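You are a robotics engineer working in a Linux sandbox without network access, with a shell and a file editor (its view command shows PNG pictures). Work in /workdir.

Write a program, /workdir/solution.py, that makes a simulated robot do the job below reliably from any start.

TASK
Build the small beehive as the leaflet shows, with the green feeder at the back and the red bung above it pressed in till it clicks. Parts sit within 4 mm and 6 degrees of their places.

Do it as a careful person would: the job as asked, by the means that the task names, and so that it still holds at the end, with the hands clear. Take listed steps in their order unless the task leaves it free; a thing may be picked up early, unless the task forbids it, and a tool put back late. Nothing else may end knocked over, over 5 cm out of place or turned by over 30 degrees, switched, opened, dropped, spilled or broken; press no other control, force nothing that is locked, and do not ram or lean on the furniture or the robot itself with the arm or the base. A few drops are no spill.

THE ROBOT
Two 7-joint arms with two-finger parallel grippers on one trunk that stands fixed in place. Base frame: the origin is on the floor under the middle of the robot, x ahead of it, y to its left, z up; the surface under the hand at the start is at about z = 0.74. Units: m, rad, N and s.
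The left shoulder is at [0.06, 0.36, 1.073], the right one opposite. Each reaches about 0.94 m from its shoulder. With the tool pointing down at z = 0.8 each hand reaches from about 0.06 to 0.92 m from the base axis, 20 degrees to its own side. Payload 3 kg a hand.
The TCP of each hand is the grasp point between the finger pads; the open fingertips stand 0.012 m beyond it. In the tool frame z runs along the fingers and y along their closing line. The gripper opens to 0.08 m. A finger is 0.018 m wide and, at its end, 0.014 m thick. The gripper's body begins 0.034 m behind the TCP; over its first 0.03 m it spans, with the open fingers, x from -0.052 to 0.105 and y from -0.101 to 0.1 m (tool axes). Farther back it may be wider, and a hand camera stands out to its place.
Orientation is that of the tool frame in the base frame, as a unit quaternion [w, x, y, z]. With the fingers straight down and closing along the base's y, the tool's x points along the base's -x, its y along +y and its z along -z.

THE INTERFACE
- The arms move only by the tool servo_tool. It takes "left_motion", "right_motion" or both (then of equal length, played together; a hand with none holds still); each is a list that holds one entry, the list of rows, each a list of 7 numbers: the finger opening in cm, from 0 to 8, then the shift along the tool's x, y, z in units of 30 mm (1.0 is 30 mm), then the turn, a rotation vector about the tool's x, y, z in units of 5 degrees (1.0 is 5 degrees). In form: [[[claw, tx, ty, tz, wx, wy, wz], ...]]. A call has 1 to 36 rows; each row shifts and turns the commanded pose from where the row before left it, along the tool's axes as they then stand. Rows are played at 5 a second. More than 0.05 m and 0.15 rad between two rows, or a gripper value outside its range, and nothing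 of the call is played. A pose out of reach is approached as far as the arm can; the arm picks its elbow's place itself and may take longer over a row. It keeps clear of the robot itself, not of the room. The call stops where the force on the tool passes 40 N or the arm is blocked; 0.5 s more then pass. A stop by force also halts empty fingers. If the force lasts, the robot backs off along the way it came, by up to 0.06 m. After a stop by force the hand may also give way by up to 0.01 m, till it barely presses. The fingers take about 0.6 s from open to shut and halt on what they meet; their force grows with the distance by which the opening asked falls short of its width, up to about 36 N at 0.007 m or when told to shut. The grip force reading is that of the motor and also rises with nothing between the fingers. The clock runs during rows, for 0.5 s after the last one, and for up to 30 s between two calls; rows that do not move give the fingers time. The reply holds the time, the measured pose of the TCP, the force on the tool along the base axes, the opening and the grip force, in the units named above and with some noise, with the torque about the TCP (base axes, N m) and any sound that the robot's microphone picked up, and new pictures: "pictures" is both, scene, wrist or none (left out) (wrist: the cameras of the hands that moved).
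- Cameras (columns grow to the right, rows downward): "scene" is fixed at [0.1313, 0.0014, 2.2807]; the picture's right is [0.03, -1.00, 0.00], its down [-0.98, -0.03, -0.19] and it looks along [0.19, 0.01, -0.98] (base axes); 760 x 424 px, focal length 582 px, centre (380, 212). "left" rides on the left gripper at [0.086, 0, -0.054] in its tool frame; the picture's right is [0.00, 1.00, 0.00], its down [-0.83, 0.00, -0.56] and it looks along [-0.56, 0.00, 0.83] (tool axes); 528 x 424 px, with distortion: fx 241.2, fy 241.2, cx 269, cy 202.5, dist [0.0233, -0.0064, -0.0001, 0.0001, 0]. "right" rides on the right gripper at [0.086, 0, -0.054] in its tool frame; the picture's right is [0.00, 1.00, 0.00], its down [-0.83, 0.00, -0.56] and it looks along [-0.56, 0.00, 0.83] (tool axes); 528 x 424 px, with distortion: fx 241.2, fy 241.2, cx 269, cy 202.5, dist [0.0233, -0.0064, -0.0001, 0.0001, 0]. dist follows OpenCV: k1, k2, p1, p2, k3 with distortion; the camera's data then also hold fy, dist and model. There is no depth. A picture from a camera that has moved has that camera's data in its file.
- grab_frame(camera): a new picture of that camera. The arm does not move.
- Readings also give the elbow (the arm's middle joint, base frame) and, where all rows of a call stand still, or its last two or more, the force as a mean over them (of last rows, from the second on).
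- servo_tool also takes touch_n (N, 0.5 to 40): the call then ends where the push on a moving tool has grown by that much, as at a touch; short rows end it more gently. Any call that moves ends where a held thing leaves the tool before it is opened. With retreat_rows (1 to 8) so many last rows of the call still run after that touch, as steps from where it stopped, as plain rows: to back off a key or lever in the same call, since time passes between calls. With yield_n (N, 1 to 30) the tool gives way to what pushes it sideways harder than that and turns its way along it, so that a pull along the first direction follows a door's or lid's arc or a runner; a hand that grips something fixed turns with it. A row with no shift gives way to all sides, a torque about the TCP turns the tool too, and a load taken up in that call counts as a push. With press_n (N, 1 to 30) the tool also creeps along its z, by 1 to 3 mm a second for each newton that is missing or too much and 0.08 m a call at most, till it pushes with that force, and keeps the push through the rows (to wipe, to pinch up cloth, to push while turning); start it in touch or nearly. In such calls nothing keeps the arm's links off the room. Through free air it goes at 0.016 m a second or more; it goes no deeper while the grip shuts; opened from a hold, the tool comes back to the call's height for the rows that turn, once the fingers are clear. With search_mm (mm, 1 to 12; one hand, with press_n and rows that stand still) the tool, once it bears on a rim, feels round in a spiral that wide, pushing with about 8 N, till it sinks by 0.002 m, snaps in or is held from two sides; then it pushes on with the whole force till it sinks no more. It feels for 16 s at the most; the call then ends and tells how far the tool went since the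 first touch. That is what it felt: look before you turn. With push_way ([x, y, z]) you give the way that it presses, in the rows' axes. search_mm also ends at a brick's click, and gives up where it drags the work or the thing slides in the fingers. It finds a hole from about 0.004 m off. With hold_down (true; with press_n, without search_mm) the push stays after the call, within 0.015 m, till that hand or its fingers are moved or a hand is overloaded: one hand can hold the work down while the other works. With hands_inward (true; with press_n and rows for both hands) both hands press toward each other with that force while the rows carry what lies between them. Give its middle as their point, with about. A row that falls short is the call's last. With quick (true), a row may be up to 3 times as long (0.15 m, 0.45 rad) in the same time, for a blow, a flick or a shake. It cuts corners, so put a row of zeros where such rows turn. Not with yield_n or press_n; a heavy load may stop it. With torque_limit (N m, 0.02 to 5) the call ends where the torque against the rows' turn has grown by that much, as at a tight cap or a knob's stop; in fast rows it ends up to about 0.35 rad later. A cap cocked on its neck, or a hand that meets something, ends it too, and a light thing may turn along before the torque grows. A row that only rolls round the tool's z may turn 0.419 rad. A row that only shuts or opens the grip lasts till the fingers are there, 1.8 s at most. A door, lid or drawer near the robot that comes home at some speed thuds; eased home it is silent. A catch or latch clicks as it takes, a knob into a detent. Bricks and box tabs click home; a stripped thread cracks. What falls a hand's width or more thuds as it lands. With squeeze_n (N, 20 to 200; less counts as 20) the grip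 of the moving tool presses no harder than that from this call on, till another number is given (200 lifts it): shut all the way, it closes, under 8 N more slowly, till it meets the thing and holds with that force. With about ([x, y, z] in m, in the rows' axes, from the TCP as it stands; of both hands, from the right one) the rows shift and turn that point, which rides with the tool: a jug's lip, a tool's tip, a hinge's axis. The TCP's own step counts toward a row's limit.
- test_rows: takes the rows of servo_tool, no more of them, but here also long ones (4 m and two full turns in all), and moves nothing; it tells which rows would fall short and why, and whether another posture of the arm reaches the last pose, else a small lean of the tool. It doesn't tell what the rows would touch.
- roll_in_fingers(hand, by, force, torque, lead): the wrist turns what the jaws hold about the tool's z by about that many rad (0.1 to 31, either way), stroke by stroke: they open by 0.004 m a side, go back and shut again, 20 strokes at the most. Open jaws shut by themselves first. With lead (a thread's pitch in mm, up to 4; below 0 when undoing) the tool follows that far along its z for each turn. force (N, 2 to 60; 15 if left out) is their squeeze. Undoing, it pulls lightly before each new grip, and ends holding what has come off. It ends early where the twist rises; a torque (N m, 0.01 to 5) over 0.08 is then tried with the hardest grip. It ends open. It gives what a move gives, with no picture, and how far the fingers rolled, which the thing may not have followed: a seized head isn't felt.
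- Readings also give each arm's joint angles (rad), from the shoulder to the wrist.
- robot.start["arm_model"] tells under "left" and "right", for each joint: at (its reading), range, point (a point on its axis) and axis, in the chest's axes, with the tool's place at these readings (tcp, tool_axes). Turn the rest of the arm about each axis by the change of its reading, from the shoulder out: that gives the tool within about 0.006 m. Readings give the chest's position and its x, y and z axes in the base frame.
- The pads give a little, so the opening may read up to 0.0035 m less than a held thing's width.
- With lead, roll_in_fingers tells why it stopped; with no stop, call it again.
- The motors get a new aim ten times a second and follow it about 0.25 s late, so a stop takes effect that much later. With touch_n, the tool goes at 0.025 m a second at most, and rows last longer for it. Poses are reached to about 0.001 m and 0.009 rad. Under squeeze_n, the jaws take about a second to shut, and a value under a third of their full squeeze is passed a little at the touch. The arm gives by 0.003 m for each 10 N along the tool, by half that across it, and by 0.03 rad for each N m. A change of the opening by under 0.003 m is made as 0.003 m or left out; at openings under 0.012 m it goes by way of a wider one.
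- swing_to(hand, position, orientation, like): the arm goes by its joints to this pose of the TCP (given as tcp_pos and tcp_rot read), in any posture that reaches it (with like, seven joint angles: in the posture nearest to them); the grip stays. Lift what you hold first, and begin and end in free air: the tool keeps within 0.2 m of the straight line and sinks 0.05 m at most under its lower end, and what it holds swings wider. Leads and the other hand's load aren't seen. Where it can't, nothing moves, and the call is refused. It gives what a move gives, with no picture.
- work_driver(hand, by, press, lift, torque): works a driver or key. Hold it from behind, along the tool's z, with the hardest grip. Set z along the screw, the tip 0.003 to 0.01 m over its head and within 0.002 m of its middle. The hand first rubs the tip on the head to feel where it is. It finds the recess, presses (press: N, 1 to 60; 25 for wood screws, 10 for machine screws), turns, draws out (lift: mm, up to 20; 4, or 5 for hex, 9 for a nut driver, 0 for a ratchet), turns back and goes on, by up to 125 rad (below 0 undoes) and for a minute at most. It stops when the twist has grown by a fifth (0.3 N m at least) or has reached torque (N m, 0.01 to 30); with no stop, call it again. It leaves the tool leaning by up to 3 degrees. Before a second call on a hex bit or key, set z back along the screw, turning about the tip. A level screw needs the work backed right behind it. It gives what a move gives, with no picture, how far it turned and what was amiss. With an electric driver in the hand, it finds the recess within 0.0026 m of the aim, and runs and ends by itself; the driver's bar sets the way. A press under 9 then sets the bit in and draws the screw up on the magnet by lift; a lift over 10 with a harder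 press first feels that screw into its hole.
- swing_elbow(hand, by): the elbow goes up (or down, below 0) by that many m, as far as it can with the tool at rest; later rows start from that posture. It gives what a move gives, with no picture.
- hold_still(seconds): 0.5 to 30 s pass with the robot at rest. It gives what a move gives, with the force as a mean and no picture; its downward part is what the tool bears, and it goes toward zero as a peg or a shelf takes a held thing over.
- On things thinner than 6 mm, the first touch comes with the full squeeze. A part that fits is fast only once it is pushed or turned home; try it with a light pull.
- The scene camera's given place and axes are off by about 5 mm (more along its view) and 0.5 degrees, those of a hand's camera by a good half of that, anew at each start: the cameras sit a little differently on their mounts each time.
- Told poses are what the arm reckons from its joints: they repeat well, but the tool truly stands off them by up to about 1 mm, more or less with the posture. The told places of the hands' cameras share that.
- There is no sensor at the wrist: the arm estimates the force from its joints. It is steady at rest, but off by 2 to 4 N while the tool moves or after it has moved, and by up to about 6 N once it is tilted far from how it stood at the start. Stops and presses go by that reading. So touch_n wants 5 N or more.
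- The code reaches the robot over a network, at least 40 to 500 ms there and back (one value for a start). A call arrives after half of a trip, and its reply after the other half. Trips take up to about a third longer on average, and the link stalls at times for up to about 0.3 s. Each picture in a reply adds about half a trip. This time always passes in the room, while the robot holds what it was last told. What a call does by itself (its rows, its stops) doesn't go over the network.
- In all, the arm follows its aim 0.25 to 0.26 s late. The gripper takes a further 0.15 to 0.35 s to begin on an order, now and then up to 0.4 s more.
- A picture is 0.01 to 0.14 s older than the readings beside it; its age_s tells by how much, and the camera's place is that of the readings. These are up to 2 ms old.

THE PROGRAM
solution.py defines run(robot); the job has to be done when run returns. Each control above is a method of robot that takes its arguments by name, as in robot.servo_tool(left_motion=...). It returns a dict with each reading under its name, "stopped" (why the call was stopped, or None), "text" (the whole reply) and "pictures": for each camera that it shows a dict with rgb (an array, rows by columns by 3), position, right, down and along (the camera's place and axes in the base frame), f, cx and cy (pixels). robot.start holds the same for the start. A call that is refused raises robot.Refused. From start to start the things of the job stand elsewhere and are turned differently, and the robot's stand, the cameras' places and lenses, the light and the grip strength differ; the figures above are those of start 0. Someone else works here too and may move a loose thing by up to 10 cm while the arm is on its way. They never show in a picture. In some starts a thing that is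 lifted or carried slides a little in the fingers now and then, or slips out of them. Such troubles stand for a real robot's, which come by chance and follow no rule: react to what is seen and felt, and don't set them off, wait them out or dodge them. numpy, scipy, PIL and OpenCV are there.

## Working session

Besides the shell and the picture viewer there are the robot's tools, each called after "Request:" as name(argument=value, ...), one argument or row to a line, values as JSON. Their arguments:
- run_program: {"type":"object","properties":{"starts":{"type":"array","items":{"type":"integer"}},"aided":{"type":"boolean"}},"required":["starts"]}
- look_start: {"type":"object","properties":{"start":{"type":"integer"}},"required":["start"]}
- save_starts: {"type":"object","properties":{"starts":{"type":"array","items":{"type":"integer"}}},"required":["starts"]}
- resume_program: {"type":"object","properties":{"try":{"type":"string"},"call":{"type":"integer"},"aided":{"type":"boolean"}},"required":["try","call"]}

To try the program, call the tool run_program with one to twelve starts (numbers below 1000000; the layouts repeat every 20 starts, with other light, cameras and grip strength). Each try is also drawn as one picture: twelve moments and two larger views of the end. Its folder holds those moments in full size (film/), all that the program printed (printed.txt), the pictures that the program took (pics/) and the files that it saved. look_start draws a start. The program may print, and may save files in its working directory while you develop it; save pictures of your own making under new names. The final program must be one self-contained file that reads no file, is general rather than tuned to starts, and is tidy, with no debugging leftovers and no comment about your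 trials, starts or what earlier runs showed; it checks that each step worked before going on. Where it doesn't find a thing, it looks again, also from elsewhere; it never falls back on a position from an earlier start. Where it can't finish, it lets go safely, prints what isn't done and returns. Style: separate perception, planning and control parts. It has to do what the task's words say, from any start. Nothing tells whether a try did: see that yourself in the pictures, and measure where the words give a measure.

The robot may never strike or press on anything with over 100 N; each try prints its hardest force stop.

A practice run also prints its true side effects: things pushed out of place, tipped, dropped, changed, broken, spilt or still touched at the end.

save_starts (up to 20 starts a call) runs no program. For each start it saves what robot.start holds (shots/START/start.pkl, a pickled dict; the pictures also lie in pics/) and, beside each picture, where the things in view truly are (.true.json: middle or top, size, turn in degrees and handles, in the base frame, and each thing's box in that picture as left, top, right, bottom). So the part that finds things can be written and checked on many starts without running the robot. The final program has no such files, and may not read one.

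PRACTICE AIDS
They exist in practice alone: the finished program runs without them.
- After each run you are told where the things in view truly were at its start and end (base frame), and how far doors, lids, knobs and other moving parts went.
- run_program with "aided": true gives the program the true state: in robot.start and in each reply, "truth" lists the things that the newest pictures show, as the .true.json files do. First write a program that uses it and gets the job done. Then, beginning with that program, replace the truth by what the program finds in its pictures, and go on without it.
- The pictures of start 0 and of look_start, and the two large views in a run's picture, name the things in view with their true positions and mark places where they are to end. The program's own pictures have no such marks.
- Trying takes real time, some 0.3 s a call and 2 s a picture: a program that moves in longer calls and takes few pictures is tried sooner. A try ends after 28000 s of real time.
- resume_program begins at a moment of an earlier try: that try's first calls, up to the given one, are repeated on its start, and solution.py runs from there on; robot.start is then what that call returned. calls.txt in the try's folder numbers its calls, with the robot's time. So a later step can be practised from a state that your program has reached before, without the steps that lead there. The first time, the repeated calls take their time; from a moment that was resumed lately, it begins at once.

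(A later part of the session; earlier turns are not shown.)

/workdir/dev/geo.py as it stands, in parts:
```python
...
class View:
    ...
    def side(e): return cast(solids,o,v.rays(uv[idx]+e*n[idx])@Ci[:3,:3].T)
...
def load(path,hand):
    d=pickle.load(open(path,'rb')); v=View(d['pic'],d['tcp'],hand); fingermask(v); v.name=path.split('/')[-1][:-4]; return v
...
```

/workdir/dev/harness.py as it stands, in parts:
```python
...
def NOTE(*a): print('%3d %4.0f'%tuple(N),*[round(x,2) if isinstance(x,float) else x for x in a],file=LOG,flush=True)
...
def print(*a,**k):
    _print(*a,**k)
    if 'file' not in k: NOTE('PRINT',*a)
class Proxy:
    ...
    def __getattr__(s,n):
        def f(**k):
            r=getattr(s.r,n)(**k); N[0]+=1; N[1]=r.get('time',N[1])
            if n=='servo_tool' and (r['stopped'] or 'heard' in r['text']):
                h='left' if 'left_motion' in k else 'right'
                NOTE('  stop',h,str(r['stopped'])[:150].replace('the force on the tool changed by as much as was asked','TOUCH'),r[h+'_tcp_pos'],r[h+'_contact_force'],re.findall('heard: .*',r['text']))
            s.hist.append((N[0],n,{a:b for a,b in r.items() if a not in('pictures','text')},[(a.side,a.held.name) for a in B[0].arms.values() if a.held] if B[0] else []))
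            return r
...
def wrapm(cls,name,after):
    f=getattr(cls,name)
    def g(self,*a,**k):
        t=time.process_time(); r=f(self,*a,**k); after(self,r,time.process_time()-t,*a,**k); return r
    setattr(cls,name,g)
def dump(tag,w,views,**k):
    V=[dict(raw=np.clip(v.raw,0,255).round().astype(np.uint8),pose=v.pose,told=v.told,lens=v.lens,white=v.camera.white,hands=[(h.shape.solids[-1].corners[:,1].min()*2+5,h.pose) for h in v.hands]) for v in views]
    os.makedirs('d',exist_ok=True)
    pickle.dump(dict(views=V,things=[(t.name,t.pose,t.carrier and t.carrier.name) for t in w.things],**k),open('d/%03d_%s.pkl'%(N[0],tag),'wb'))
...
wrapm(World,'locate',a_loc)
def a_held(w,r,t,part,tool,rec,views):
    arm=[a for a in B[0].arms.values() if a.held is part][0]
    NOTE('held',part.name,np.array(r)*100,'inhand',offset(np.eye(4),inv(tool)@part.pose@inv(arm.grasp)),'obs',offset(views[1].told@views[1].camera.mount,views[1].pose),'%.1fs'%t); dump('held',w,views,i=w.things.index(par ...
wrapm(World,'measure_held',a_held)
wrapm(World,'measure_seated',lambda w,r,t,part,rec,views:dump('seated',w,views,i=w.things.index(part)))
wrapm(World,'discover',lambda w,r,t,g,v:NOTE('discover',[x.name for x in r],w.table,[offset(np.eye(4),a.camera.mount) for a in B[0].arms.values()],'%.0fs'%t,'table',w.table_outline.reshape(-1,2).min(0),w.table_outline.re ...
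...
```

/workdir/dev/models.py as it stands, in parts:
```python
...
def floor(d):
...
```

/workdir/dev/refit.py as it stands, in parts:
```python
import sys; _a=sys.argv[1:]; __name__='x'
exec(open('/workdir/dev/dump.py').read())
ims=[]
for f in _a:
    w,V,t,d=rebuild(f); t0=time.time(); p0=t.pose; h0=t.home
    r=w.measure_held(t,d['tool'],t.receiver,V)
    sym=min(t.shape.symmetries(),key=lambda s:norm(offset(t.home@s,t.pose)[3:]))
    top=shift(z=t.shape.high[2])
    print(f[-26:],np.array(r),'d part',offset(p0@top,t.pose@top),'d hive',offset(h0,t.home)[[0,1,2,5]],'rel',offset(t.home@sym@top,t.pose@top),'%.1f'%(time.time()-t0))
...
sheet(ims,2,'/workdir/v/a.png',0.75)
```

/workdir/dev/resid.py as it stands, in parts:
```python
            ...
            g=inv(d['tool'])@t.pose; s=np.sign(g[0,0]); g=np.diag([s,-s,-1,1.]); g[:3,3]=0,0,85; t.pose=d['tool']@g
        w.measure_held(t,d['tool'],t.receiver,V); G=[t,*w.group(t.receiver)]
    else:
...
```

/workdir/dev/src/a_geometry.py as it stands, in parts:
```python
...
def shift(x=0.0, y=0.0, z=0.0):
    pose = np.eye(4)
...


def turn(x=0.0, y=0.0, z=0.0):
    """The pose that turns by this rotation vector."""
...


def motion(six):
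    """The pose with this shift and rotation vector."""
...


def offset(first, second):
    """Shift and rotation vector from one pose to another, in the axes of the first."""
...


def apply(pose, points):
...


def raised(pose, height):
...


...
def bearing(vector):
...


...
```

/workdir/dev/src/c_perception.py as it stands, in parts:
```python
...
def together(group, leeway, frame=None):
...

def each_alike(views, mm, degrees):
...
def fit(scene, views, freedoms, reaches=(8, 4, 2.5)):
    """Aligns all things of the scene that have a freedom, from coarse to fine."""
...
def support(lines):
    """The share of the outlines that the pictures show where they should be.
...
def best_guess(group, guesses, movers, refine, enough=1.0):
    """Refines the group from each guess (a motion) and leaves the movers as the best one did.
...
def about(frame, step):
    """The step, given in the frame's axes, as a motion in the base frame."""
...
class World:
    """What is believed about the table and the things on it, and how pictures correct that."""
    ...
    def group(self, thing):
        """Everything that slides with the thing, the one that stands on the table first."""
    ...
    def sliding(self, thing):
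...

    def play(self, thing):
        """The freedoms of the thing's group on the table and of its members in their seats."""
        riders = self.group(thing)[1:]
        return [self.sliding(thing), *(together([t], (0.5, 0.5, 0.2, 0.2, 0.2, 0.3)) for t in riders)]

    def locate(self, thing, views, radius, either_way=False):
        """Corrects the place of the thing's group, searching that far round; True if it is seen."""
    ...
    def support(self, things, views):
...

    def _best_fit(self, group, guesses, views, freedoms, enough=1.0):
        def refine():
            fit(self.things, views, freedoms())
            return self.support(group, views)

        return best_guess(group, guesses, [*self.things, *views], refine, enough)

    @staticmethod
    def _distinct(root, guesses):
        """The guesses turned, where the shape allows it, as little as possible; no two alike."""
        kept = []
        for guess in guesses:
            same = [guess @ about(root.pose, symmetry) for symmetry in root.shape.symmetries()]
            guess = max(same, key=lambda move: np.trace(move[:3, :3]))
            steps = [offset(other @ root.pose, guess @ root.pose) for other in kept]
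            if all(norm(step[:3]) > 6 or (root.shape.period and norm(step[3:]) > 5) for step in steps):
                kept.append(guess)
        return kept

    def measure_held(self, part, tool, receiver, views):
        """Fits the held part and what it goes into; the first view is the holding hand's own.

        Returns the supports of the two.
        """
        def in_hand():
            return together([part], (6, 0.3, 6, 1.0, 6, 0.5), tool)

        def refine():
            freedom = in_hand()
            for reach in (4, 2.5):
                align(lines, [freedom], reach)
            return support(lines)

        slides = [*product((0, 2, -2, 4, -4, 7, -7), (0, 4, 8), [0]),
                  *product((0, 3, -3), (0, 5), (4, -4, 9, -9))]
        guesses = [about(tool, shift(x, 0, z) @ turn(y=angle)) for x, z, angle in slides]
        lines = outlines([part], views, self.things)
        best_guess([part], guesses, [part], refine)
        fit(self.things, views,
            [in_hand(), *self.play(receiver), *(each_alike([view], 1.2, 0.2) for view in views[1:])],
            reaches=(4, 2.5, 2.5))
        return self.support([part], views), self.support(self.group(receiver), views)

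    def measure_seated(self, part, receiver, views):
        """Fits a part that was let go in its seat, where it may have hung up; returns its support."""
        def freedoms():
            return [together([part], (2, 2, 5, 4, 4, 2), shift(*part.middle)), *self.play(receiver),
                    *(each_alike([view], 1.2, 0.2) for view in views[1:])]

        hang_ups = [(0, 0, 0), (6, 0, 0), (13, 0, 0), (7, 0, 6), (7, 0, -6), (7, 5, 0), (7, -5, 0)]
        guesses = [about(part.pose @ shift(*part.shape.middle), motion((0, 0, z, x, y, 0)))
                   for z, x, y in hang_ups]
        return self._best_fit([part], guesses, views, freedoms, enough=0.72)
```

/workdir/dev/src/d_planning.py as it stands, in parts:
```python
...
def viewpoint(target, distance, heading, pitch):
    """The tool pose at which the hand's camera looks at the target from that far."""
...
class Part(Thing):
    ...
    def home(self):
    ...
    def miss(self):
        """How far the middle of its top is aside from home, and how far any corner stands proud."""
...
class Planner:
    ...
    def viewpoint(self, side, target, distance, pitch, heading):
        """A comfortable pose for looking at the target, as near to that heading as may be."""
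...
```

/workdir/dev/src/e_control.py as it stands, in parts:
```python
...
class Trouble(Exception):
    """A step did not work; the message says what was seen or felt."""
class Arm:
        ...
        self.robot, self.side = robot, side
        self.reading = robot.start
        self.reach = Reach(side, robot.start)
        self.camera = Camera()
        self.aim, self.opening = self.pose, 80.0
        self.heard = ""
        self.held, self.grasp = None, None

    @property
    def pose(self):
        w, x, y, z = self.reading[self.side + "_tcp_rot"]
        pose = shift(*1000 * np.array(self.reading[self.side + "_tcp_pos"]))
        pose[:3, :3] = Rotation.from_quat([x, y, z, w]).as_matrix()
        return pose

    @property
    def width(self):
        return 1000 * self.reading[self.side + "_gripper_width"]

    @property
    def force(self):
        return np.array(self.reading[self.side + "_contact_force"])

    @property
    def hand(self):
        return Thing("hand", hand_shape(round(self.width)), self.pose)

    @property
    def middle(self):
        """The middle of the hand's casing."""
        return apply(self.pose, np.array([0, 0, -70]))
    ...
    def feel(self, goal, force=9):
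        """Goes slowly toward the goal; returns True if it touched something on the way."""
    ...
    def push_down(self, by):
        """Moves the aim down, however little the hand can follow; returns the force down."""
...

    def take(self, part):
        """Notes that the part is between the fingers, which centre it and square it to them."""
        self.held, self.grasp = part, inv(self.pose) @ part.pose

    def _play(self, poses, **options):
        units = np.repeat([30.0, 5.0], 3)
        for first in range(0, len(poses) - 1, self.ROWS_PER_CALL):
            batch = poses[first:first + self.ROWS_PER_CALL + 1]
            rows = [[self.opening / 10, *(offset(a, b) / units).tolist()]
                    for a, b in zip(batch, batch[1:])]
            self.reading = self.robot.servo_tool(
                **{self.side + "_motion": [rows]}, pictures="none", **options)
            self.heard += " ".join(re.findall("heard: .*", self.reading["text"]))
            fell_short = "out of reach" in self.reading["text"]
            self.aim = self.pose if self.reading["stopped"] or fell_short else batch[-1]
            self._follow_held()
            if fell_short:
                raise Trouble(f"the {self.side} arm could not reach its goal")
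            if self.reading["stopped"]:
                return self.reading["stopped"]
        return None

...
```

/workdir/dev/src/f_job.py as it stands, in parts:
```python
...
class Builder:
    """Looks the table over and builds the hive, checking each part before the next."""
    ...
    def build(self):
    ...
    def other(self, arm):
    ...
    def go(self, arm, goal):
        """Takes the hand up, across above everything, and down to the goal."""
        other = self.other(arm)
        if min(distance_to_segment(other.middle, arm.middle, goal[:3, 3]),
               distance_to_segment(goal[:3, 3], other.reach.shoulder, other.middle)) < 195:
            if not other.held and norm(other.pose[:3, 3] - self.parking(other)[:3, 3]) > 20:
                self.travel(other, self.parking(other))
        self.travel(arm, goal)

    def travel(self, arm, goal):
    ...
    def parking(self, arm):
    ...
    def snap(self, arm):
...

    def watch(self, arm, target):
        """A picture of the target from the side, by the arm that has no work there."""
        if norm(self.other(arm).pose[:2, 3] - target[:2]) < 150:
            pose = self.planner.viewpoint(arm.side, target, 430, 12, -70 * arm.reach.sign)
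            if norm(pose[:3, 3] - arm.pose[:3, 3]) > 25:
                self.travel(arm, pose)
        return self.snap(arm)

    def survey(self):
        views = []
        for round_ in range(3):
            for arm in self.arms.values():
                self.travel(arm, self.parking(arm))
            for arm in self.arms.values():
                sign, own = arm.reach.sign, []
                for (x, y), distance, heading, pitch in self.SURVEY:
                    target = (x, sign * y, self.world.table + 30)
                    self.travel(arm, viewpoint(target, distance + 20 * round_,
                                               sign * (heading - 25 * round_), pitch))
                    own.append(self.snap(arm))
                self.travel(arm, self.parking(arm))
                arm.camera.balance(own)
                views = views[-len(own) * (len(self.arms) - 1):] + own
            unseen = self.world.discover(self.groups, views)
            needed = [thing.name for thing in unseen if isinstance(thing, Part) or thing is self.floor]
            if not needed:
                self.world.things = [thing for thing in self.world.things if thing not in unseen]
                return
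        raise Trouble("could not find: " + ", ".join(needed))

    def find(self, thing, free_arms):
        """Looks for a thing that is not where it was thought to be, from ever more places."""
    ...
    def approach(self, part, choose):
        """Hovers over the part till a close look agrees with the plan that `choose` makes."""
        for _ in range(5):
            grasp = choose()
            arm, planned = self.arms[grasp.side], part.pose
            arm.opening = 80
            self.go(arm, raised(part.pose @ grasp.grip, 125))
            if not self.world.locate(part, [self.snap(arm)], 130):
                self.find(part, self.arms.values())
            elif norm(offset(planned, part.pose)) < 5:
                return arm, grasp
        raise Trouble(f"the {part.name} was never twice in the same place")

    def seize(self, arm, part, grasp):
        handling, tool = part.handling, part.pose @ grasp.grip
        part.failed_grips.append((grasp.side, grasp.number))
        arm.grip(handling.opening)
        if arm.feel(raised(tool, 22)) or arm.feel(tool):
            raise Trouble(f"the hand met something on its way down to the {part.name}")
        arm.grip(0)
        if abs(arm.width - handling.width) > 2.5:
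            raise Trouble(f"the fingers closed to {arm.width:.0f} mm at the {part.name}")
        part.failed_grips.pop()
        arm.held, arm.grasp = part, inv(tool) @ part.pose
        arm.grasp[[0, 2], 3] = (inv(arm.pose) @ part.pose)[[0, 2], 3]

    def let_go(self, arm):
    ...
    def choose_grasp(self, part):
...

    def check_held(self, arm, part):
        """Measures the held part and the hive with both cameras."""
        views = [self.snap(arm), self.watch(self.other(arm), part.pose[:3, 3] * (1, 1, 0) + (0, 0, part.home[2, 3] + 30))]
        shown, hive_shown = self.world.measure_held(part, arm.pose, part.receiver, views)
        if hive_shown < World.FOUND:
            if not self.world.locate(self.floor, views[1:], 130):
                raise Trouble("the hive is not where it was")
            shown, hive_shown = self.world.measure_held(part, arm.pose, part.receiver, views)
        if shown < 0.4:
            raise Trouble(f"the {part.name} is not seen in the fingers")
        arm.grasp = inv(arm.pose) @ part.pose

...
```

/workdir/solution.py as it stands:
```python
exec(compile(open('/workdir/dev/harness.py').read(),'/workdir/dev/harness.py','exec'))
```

```bash
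cd /workdir; python - <<'EOF'
import pickle,numpy as np
H=pickle.load(open('runs/014_start0/hist.pkl','rb'))
for n,name,r,held in H[370:375]:
    if 'left_tcp_pos' in r: print(n,{k:v for k,v in r.items() if k in('left_tcp_pos','left_tcp_rot','left_joint angles','left_elbow','right_tcp_pos','stopped')})
import glob
for run in sorted(glob.glob('runs/014_*')):
    H=pickle.load(open(run+'/hist.pkl','rb'))
    for s in('left','right'):
        J=np.array([r[s+'_joint angles'] for n,nm,r,h in H if 'left_tcp_pos' in r]); E=np.array([r[s+'_elbow'] for n,nm,r,h in H if 'left_tcp_pos' in r])
        print(run[-6:],s,J.min(0).round(1),J.max(0).round(1),'elbow z min',E[:,2].min())
S=pickle.load(open('shots/0/start.pkl','rb')); print([j for j in S['arm_model']['left']['range']])
EOF
sed -n 372,374p runs/014_start0/calls.txt | cut -c1-400
```

```text
372 {'stopped': None, 'left_tcp_pos': [0.6257, 0.1394, 1.027], 'left_tcp_rot': [0.01, 0.998, -0.061, -0.002], 'left_joint angles': [2.334, -1.122, -1.503, 1.82, -1.107, 1.508, -2.248], 'left_elbow': [0.315, 0.5069, 1.2151], 'right_tcp_pos': [0.3489, -0.5808, 1.0803]}
373 {'stopped': None, 'left_tcp_pos': [0.4698, -0.1071, 0.9884], 'left_tcp_rot': [0.004, 0.956, 0.293, -0.003], 'left_joint angles': [2.859, -1.112, -1.604, 1.806, -1.126, 1.429, -1.059], 'left_elbow': [0.3561, 0.3602, 1.211], 'right_tcp_pos': [0.349, -0.5807, 1.0803]}
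374 {'stopped': None, 'left_tcp_pos': [0.3483, 0.5805, 1.0775], 'left_tcp_rot': [0.002, 0.0, 1.0, -0.003], 'left_joint angles': [0.737, -1.375, -0.993, 2.515, -0.977, 1.723, 0.216], 'left_elbow': [-0.1169, 0.613, 1.1789], 'right_tcp_pos': [0.3491, -0.5805, 1.0803]}
375 {'stopped': None, 'left_tcp_pos': [0.3484, 0.5803, 1.0776], 'left_tcp_rot': [0.002, 0.001, 1.0, -0.002], 'left_joint angles': [0.737, -1.374, -0.991, 2.517, -0.979, 1.723, 0.216], 'left_elbow': [-0.1169, 0.613, 1.1789], 'right_tcp_pos': [0.35, -0.5805, 1.0801]}
start0 left [-0.3 -1.4 -2.1  1.5 -1.5  0.3 -2.8] [2.9 0.9 0.3 2.9 0.6 1.7 0.9] elbow z min 1.1711
start0 right [ 0.1 -0.8 -0.7  1.8 -0.5  0.9 -1.7] [1.1 0.3 0.2 2.6 0.4 1.6 0.9] elbow z min 1.3438
start1 left [-0.3 -0.7 -0.6  1.2 -0.4  0.3 -1.7] [0.6 1.1 0.3 2.8 0.4 1.6 0.9] elbow z min 1.157
start1 right [-0.2 -0.7 -0.5  1.5 -0.3  0.9 -1.7] [0.6 0.4 0.2 2.6 0.4 1.6 0.9] elbow z min 1.326
start2 left [-0.3 -0.7 -0.5  1.8 -0.4  0.4 -2.1] [0.6 0.7 0.3 2.6 0.4 1.6 0.9] elbow z min 1.256
start2 right [ 0.  -0.8 -0.7  1.8 -0.5  0.8 -1.7] [1.1 0.2 0.1 2.6 0.4 1.6 0.9] elbow z min 1.3339
start5 left [-0.2 -0.6 -2.5  1.5 -0.6  0.3 -2.2] [2.  0.9 0.2 2.7 0.8 1.6 0.9] elbow z min 1.2251
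start5 right [-0.1 -0.7 -0.6  1.8 -0.4  0.8 -1.7] [0.9 0.2 0.1 2.6 0.4 1.6 0.9] elbow z min 1.3551
start6 left [-0.5 -0.6 -0.4  1.5 -0.4  0.4 -2.6] [0.6 0.8 0.5 2.6 0.4 1.6 0.9] elbow z min 1.2361
start6 right [-0.2 -0.7 -0.5  1.8 -0.4  0.2 -1.7] [0.6 0.4 0.2 2.7 0.4 1.6 0.9] elbow z min 1.3259
start7 left [-0.2 -0.7 -0.8  1.5 -0.3  0.1 -2.6] [1.1 0.8 0.2 2.9 0.8 1.6 0.9] elbow z min 1.234
start7 right [-0.2 -0.7 -0.5  1.8 -0.4  0.8 -1.7] [0.6 0.2 0.3 2.8 0.4 1.6 0.9] elbow z min 1.3649
[[-2.86234, 2.86234], [-1.72788, 1.72788], [-2.86234, 2.86234], [0.10472, 3.03687], [-2.86234, 2.86234], [-0.57596, 3.12414], [-3.64774, 2.07694]]
372 847.5 s servo_tool
373 850.0 s servo_tool
374 854.8 s servo_tool
```

```bash
cd /workdir; python - <<'EOF'
import pickle,numpy as np
for run in ('runs/014_start5','runs/014_start0'):
    H=pickle.load(open(run+'/hist.pkl','rb')); last=0; print(run); k=0
    for n,name,r,held in H:
        if 'left_tcp_pos' in r and abs(r['left_joint angles'][2]-last)>.3 and n>33 and k<14:
            last=r['left_joint angles'][2]; k+=1; print(n,np.round(r['left_tcp_pos'],2),np.round(r['left_tcp_rot'],2),np.round(r['left_joint angles'],1),np.round(r['left_elbow'],2))
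EOF
```

```text
runs/014_start5
34 [0.55 0.62 0.88] [0.   0.63 0.78 0.  ] [ 0.1  0.4 -0.6  2.2  0.3  0.7 -2.1] [0.24 0.39 1.34]
45 [0.52 0.14 0.83] [0.   0.65 0.76 0.  ] [ 0.7  0.4 -0.3  2.3  0.2  0.5 -1.1] [0.21 0.25 1.34]
60 [0.76 0.43 0.96] [ 0.   -0.14  0.99  0.  ] [ 0.4  0.7 -0.6  1.5  0.4  1.1 -0.1] [0.31 0.31 1.28]
142 [0.47 0.32 0.86] [-0.    0.05  1.   -0.  ] [ 1.3  0.1 -1.1  2.7  0.2  0.4 -0.2] [0.15 0.32 1.39]
168 [0.47 0.39 0.86] [-0.01  0.05  1.   -0.  ] [ 1.7 -0.2 -1.9  2.7 -0.4  0.5  0.1] [0.15 0.43 1.38]
173 [0.47 0.39 1.  ] [-0.    0.05  1.    0.  ] [ 0.9 -0.5 -1.   2.6 -0.5  1.   0.2] [0.04 0.49 1.37]
190 [0.48 0.42 0.96] [-0.    0.05  1.   -0.  ] [ 1.9  0.4 -2.1  2.6  0.5  0.8 -0.6] [0.1  0.25 1.38]
194 [0.48 0.42 0.86] [-0.    0.05  1.    0.  ] [ 1.1  0.2 -1.2  2.6  0.4  0.5 -0.5] [0.17 0.31 1.38]
199 [0.48 0.42 1.  ] [-0.    0.05  1.    0.  ] [ 2.   0.5 -2.1  2.5  0.5  1.  -0.7] [0.08 0.22 1.37]
200 [0.55 0.14 1.  ] [-0.    0.65  0.76  0.  ] [ 1.7  0.2 -1.3  2.2  0.2  0.9 -1.2] [0.13 0.27 1.38]
216 [ 0.51 -0.07  0.94] [ 0.    0.67  0.74 -0.  ] [ 1.6  0.6 -0.9  1.9  0.6  0.9 -1.1] [0.12 0.15 1.32]
227 [0.35 0.58 1.08] [0. 0. 1. 0.] [ 1.8  0.7 -2.5  2.6  0.4  1.2 -1. ] [0.07 0.2  1.36]
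runs/014_start0
34 [0.48 0.52 0.9 ] [-0.    0.84  0.55  0.  ] [ 0.3  0.  -0.7  2.6  0.   0.6 -2.4] [0.15 0.38 1.39]
40 [0.48 0.52 0.75] [ 0.    0.84  0.55 -0.  ] [ 0.1  0.5 -0.3  2.5  0.6  0.3 -2.8] [0.28 0.37 1.32]
44 [0.48 0.52 0.9 ] [ 0.    0.84  0.55 -0.  ] [ 0.3  0.  -0.6  2.6  0.1  0.6 -2.4] [0.15 0.38 1.39]
46 [0.72 0.13 0.83] [ 0.    0.75  0.66 -0.  ] [ 0.6  0.8 -0.3  1.6  0.3  0.8 -1.6] [0.3  0.22 1.24]
61 [0.63 0.42 0.96] [ 0.   -0.03  1.   -0.  ] [ 0.8  0.4 -0.9  2.1  0.4  0.9 -0.3] [0.22 0.3  1.35]
110 [0.56 0.15 1.02] [-0.01  0.75  0.66 -0.  ] [ 1.6  0.1 -1.2  2.1  0.2  1.  -1.4] [0.13 0.29 1.38]
113 [0.41 0.34 0.96] [ 0.   -0.04  1.   -0.  ] [ 0.8 -0.6 -0.8  2.8 -0.5  0.8  0.5] [0.01 0.49 1.37]
118 [0.41 0.34 0.84] [ 0.   -0.04  1.   -0.  ] [ 1.1 -0.  -1.1  2.9 -0.1  0.3  0.2] [0.14 0.37 1.39]
122 [0.41 0.34 1.  ] [-0.   -0.04  1.   -0.  ] [ 0.8 -0.7 -0.7  2.8 -0.5  1.   0.6] [-0.01  0.51  1.35]
123 [0.59 0.14 1.  ] [-0.    0.75  0.66  0.  ] [ 1.4  0.3 -1.1  2.   0.3  1.  -1.5] [0.15 0.24 1.36]
165 [0.41 0.31 1.  ] [-0.   -0.04  1.   -0.  ] [ 0.9 -0.7 -0.8  2.7 -0.5  1.   0.7] [0.01 0.52 1.36]
166 [0.63 0.14 1.  ] [0.   0.75 0.66 0.  ] [ 2.5 -0.5 -2.   1.9 -0.6  1.1 -1. ] [0.26 0.42 1.33]
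196 [0.41 0.24 0.96] [-0.   -0.04  1.    0.  ] [ 1.1 -0.5 -0.9  2.7 -0.5  0.8  0.8] [0.07 0.48 1.38]
204 [0.41 0.24 0.86] [-0.   -0.04  1.   -0.  ] [ 1.5 -0.1 -1.2  2.8 -0.3  0.4  0.6] [0.14 0.38 1.39]
```

```bash
cd /workdir; python - <<'EOF'
p='dev/src/c_perception.py'; s=open(p).read()
a=s.index('    def measure_seated')
s=s[:a]+'''    def measure_landed(self, part, views, enough=0.7):
        """Fits a part that was set down or fell, and may have hung up; returns its support."""
        def freedoms():
            around = self.play(part.carrier, without=part) if part.carrier else []
            return [together([part], (2, 2, 5, 4, 4, 2), shift(*part.middle)), *around,
                    *(each_alike([view], 1.2, 0.2) for view in views[1:])]

        hang_ups = [(0, 0, 0), (6, 0, 0), (13, 0, 0), (7, 0, 6), (7, 0, -6), (7, 5, 0), (7, -5, 0)]
        guesses = [about(part.pose @ shift(*part.shape.middle), motion((0, 0, z, x, y, 0)))
                   for z, x, y in hang_ups]
        return self._best_fit([part], guesses, views, freedoms, enough)
'''
s=s.replace('''    def play(self, thing):
        """The freedoms of the thing's group on the table and of its members in their seats."""
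        riders = self.group(thing)[1:]
''','''    def play(self, thing, without=None):
        """The freedoms of the thing's group on the table and of its members in their seats."""
        riders = [rider for rider in self.group(thing)[1:] if rider is not without]
''')
s=s.replace('''        return [self.sliding(thing), *(together([t], (0.5, 0.5, 0.2, 0.2, 0.2, 0.3)) for t in riders)]''','''        return [self.sliding(thing), *(together([t], (0.5, 0.5, 0.2, 0.2, 0.2, 0.3), shift(*t.middle))
                                       for t in riders)]''')
s=s.replace('''    def measure_held(self, part, tool, receiver, views):
        """Fits the held part and what it goes into; the first view is the holding hand's own.

        Returns the supports of the two.
        """
        def in_hand():
            return together([part], (6, 0.3, 6, 1.0, 6, 0.5), tool)

        def refine():
            freedom = in_hand()
''','''    @staticmethod
    def _in_hand(part, tool):
        return together([part], (6, 0.3, 6, 1.0, 6, 0.5), tool)

    def measure_grip(self, part, tool, views):
        """Fits the held part, which may have slid or turned between the pads; returns its support."""
        def refine():
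            freedom = self._in_hand(part, tool)
''')
s=s.replace('''        best_guess([part], guesses, [part], refine)
        fit(self.things, views,
            [in_hand(), *self.play(receiver), *(each_alike([view], 1.2, 0.2) for view in views[1:])],
            reaches=(4, 2.5, 2.5))
        return self.support([part], views), self.support(self.group(receiver), views)
''','''        return best_guess([part], guesses, [part], refine)

    def measure_held(self, part, tool, views):
        """Fits the held part and what it goes into; the first view is the holding hand's own.

        Returns the supports of the two.
        """
        self.measure_grip(part, tool, views)
        freedoms = [self._in_hand(part, tool), *self.play(part.receiver),
                    *(each_alike([view], 1.2, 0.2) for view in views[1:])]
        fit(self.things, views, freedoms, reaches=(5, 2.5, 2.5))
        return self.support([part], views), self.support(self.group(part.receiver), views)
''')
open(p,'w').write(s)

p='dev/src/e_control.py'; s=open(p).read()
a=s.index('    def take(self'); b=s.index('    def _play(')
s=s[:a]+'''    @property
    def wound_up(self):
        """Whether the shoulder's two turning joints have drifted toward their limits."""
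        joints = self.reading[self.side + "_joint angles"]
        return max(abs(joints[0]), abs(joints[2])) > 1.7

    def unwind(self):
        """Swings to the same pose with the elbow up; this needs free air all round."""
        swing = np.radians(bearing(self.pose[:3, 3] - self.reach.shoulder))
        self.reading = self.robot.swing_to(
            hand=self.side, position=self.reading[self.side + "_tcp_pos"],
            orientation=self.reading[self.side + "_tcp_rot"], like=[swing, -0.4, 0, 2.5, 0, 1, swing])
        self.aim = self.pose

'''+s[b:]
open(p,'w').write(s)

p='dev/src/f_job.py'; s=open(p).read()
a=s.index('    def watch(self'); b=s.index('    def survey(self')
s=s[:a]+'''    def views_of_hive(self, arm):
        """The working arm's own picture, and one that the other arm takes from the side."""
        helper = self.other(arm)
        target = apply(self.floor.pose, np.array([0, 0, 120]))
        pose = self.planner.viewpoint(helper.side, target, 400, 12, -70 * helper.reach.sign)
        if norm(pose[:3, 3] - helper.pose[:3, 3]) > 25:
            self.travel(helper, pose)
        return [self.snap(arm), self.snap(helper)]

    def park(self, arm):
        if norm(arm.pose[:3, 3] - self.parking(arm)[:3, 3]) > 20:
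            self.travel(arm, self.parking(arm))
        if arm.wound_up and not arm.held:
            arm.unwind()

'''+s[b:]
s=s.replace('''            if not other.held and norm(other.pose[:3, 3] - self.parking(other)[:3, 3]) > 20:
                self.travel(other, self.parking(other))
''','''            if not other.held:
                self.park(other)
''')
s=s.replace("self.travel(arm, self.parking(arm))\n            for arm","self.park(arm)\n            for arm").replace("                self.travel(arm, self.parking(arm))\n                arm.camera","                self.park(arm)\n                arm.camera")
s=s.replace('''            arm.opening = 80
            self.go(arm, raised(part.pose @ grasp.grip, 125))''','''            arm.opening = 80
            if arm.wound_up:
                self.park(arm)
            self.go(arm, raised(part.pose @ grasp.grip, 125))''')
s=s.replace('''        part.failed_grips.pop()
        arm.held, arm.grasp = part, inv(tool) @ part.pose
        arm.grasp[[0, 2], 3] = (inv(arm.pose) @ part.pose)[[0, 2], 3]
''','''        grasped = inv(tool) @ part.pose
        grasped[[0, 2], 3] = (inv(arm.pose) @ part.pose)[[0, 2], 3]
        part.pose = arm.pose @ grasped
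        views = [self.snap(arm)]
        NOTE("seized", part.name, arm.width, self.world.support([part], views), self.world.support(self.world.group(part), views))
        part.failed_grips.pop()
        arm.held, arm.grasp = part, grasped
''')
s=s.replace('''            raise Trouble(f"the hand met something on its way down to the {part.name}")''','''            raise Trouble(f"the hand met something on its way down to the {part.name}")''')
a=s.index('    def check_held')
s=s[:a]+'''    def line_up(self, arm, part):
        """Holds the part above its seat and measures both; returns how to seat it."""
        height = part.handling.entry + 16
        for _ in range(5):
            placing = self.planner.placing(arm.side, part, inv(arm.grasp))
            if not placing:
                raise Trouble(f"the {part.name} cannot be seated as it is held")
            goal = raised(part.home @ placing.symmetry, height)
            if norm(goal[:2, 3] - part.pose[:2, 3]) > 15:
                self.go(arm, goal @ inv(arm.grasp))
            else:
                arm.feel(goal @ inv(arm.grasp))
            views = self.views_of_hive(arm)
            shown, hive_shown = self.world.measure_held(part, arm.pose, views)
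            if hive_shown < World.FOUND:
                if not self.world.locate(self.floor, views[1:], 130):
                    self.park(arm)
                    self.find(self.floor, [self.other(arm)])
            elif shown < 0.4:
                raise Trouble(f"the {part.name} is not seen in the fingers")
            else:
                arm.grasp = inv(arm.pose) @ part.pose
                if norm(offset(raised(part.home @ placing.symmetry, height), part.pose)) < 10:
                    return self.planner.placing(arm.side, part, inv(arm.grasp)) or placing
        raise Trouble(f"the {part.name} could not be lined up with its seat")

    def seat(self, arm, part):
        """Lowers the held part into its seat, again and a little aside if it hangs up."""
        for aside in ((0, 0), (0, 0), (0.8, 0), (-0.8, 0), (0, 0.8), (0, -0.8), (1.6, 0), (-1.6, 0)):
            placing = self.line_up(arm, part)
            tool = part.home @ shift(*aside) @ placing.symmetry @ inv(arm.grasp)
            if not arm.feel(raised(tool, max(part.handling.entry * 0.25, part.handling.entry * (part.handling is not FRAME)) + 4), force=7):
                NOTE("  track", offset(tool, arm.pose))
                arm.feel(raised(tool, placing.short or -1.0), force=7)
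            allowed = placing.short + (7.5 if part.handling is BUNG else 4.5)
            NOTE("  lowered", part.name, offset(tool, arm.pose), placing.short)
            if arm.pose[2, 3] - tool[2, 3] < allowed:
                self.world.measure_landed(part, self.views_of_hive(arm), enough=0.5)
                aside, proud = part.miss()
                NOTE("seat", part.name, offset(part.home @ placing.symmetry, part.pose), aside, proud)
                if proud < allowed:
                    if part.handling is not BUNG or self.press(arm):
                        return
            arm.feel(raised(tool, part.handling.entry + 16), force=20)
        raise Trouble(f"the {part.name} would not go into its seat")

    def press(self, arm):
        """Presses down in small steps till the click and a little more, then eases off."""
        arm.heard, rest, steps = "", arm.force[2], 0
        while steps < 20 and not arm.reading["stopped"] or not steps:
            steps += 1
            if arm.push_down(1.5) - rest > (24 if arm.heard else 34):
                break
        NOTE("press", arm.force, arm.heard, steps)
        while steps and arm.force[2] - rest > 4:
            steps -= 1
            arm.push_down(-2.0)
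        arm.aim = arm.pose
        return bool(arm.heard)

    def is_home(self, arm, part):
        """Looks whether the part that was let go sits in its place."""
        arm.opening = 80
        self.go(arm, raised(arm.aim, 80))
        shown = self.world.measure_landed(part, self.views_of_hive(arm))
        aside, proud = part.miss()
        NOTE("home", part.name, offset(part.home, part.pose), aside, proud, shown)
        return shown > 0.4 and aside < 3.5 and proud < 4

    def install(self, part):
        for _ in range(6):
            arm, origin = None, None
            try:
                arm, grasp = self.approach(part, lambda: self.choose_grasp(part))
                origin = part.pose, part.carrier
                self.seize(arm, part, grasp)
                part.carrier = None
                if arm.feel(raised(arm.aim, 25), force=20):
                    raise Trouble(f"the {part.name} caught on something")
                self.seat(arm, part)
                self.let_go(arm)
                part.pose, part.carrier, origin = part.home, self.floor, None
                if self.is_home(arm, part):
                    part.pose = part.home
                    return
                raise Trouble(f"the {part.name} does not sit in its place")
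            except Trouble as trouble:
                print(f"Trouble: {trouble}.")
                if origin:
                    self.recover(arm, part, *origin)
        raise Trouble(f"gave up on the {part.name}")

    def recover(self, arm, part, pose, carrier):
        """Frees the hand and learns where the part is; it was taken from that pose and carrier."""
        if arm.held:
            self.go(arm, raised(pose, part.handling.entry + 16) @ inv(arm.grasp))
            arm.feel(raised(pose, -1) @ inv(arm.grasp), force=7)
        last = part.pose
        arm.held = part
        self.let_go(arm)
        if norm(last[:2, 3] - pose[:2, 3]) < 20:
            part.pose, part.carrier = pose, carrier
        elif norm(last[:2, 3] - part.home[:2, 3]) < 20:
            part.pose, part.carrier = part.home, self.floor
        else:
            NOTE("DROPPED", last[:3, 3])
            part.pose = shift(*last[:2, 3], self.world.table) @ turn(z=bearing(last[:2, 0]))
        arm.opening = 80
        self.go(arm, raised(arm.aim, 80))
        before = part.pose
        shown = self.world.measure_landed(part, [self.snap(arm)])
        NOTE("landed", part.name, offset(before, part.pose), shown)
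        if shown < World.FOUND or not part.carrier:
            part.pose = before

    def withdraw(self):
        for arm in self.arms.values():
            self.park(arm)


def run(robot):
    builder = Builder(robot)
    try:
        builder.build()
    except Trouble as trouble:
        print(f"Stopped: {trouble}. Not done: {', '.join(part.name for part in builder.to_do)}.")
    builder.withdraw()
'''
open(p,'w').write(s)

p='dev/harness.py'; s=open(p).read()
s=s.replace("def a_held(w,r,t,part,tool,rec,views):","def a_held(w,r,t,part,tool,views):")
s=s.replace("wrapm(World,'measure_seated',lambda w,r,t,part,rec,views:dump(","wrapm(World,'measure_landed',lambda w,r,t,part,views,**k:dump(")
s=s.replace("str(r['stopped'])[:150].replace('the force on the tool changed by as much as was asked','TOUCH')","str(r['stopped']).split(';')[0][:150].replace('the force on the tool changed by as much as was asked','TOUCH')")
s=s.replace("            s.hist.append(","            if 'out of reach' in r.get('text',''): NOTE('  short',r['text'][:400])\n            if n=='swing_to': NOTE('  swing',r[k['hand']+'_joint angles'],r['stopped'])\n            s.hist.append(")
open(p,'w').write(s)
import re
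for p in ('dev/t_held.py','dev/resid.py','dev/refit.py'):
    s=open(p).read().replace("d['tool'],t.receiver,V","d['tool'],V"); open(p,'w').write(s)
EOF
python dev/t_held.py runs/014_start5 | cut -c1-120
```

```text
_start5 48 entrance z42 [81.8 79.8] old [-0.3 -0.  -0.4] new [-0.7 -0.1 -0.5] tilt 0.4/0 0.5s
_start5 101 feeder z112 [79.8 73.3] old [-0.8 -1.  -0.6] new [-0.9 -0.3  0. ] tilt 0.4/0 1.0s
_start5 126 comb fra z113 [76.1 77.7] old [-0.9 -0.6 -1. ] new [-0.8 -0.5 -0.9] tilt 0.8/1 1.0s
_start5 152 comb fra z112 [68.4 77.3] old [-0.4 -0.2 -0.7] new [-0.5 -0.6 -0.4] tilt 0.6/1 1.1s
_start5 178 comb fra z112 [70.7 77.7] old [-0.4 -0.2 -0.8] new [-0.3 -0.5 -0.7] tilt 0.7/1 1.3s
_start5 204 comb fra z106 [72.6 80. ] old [-0.3 -0.  -0.9] new [-0.4 -0.  -0.6] tilt 0.2/0 1.3s
```

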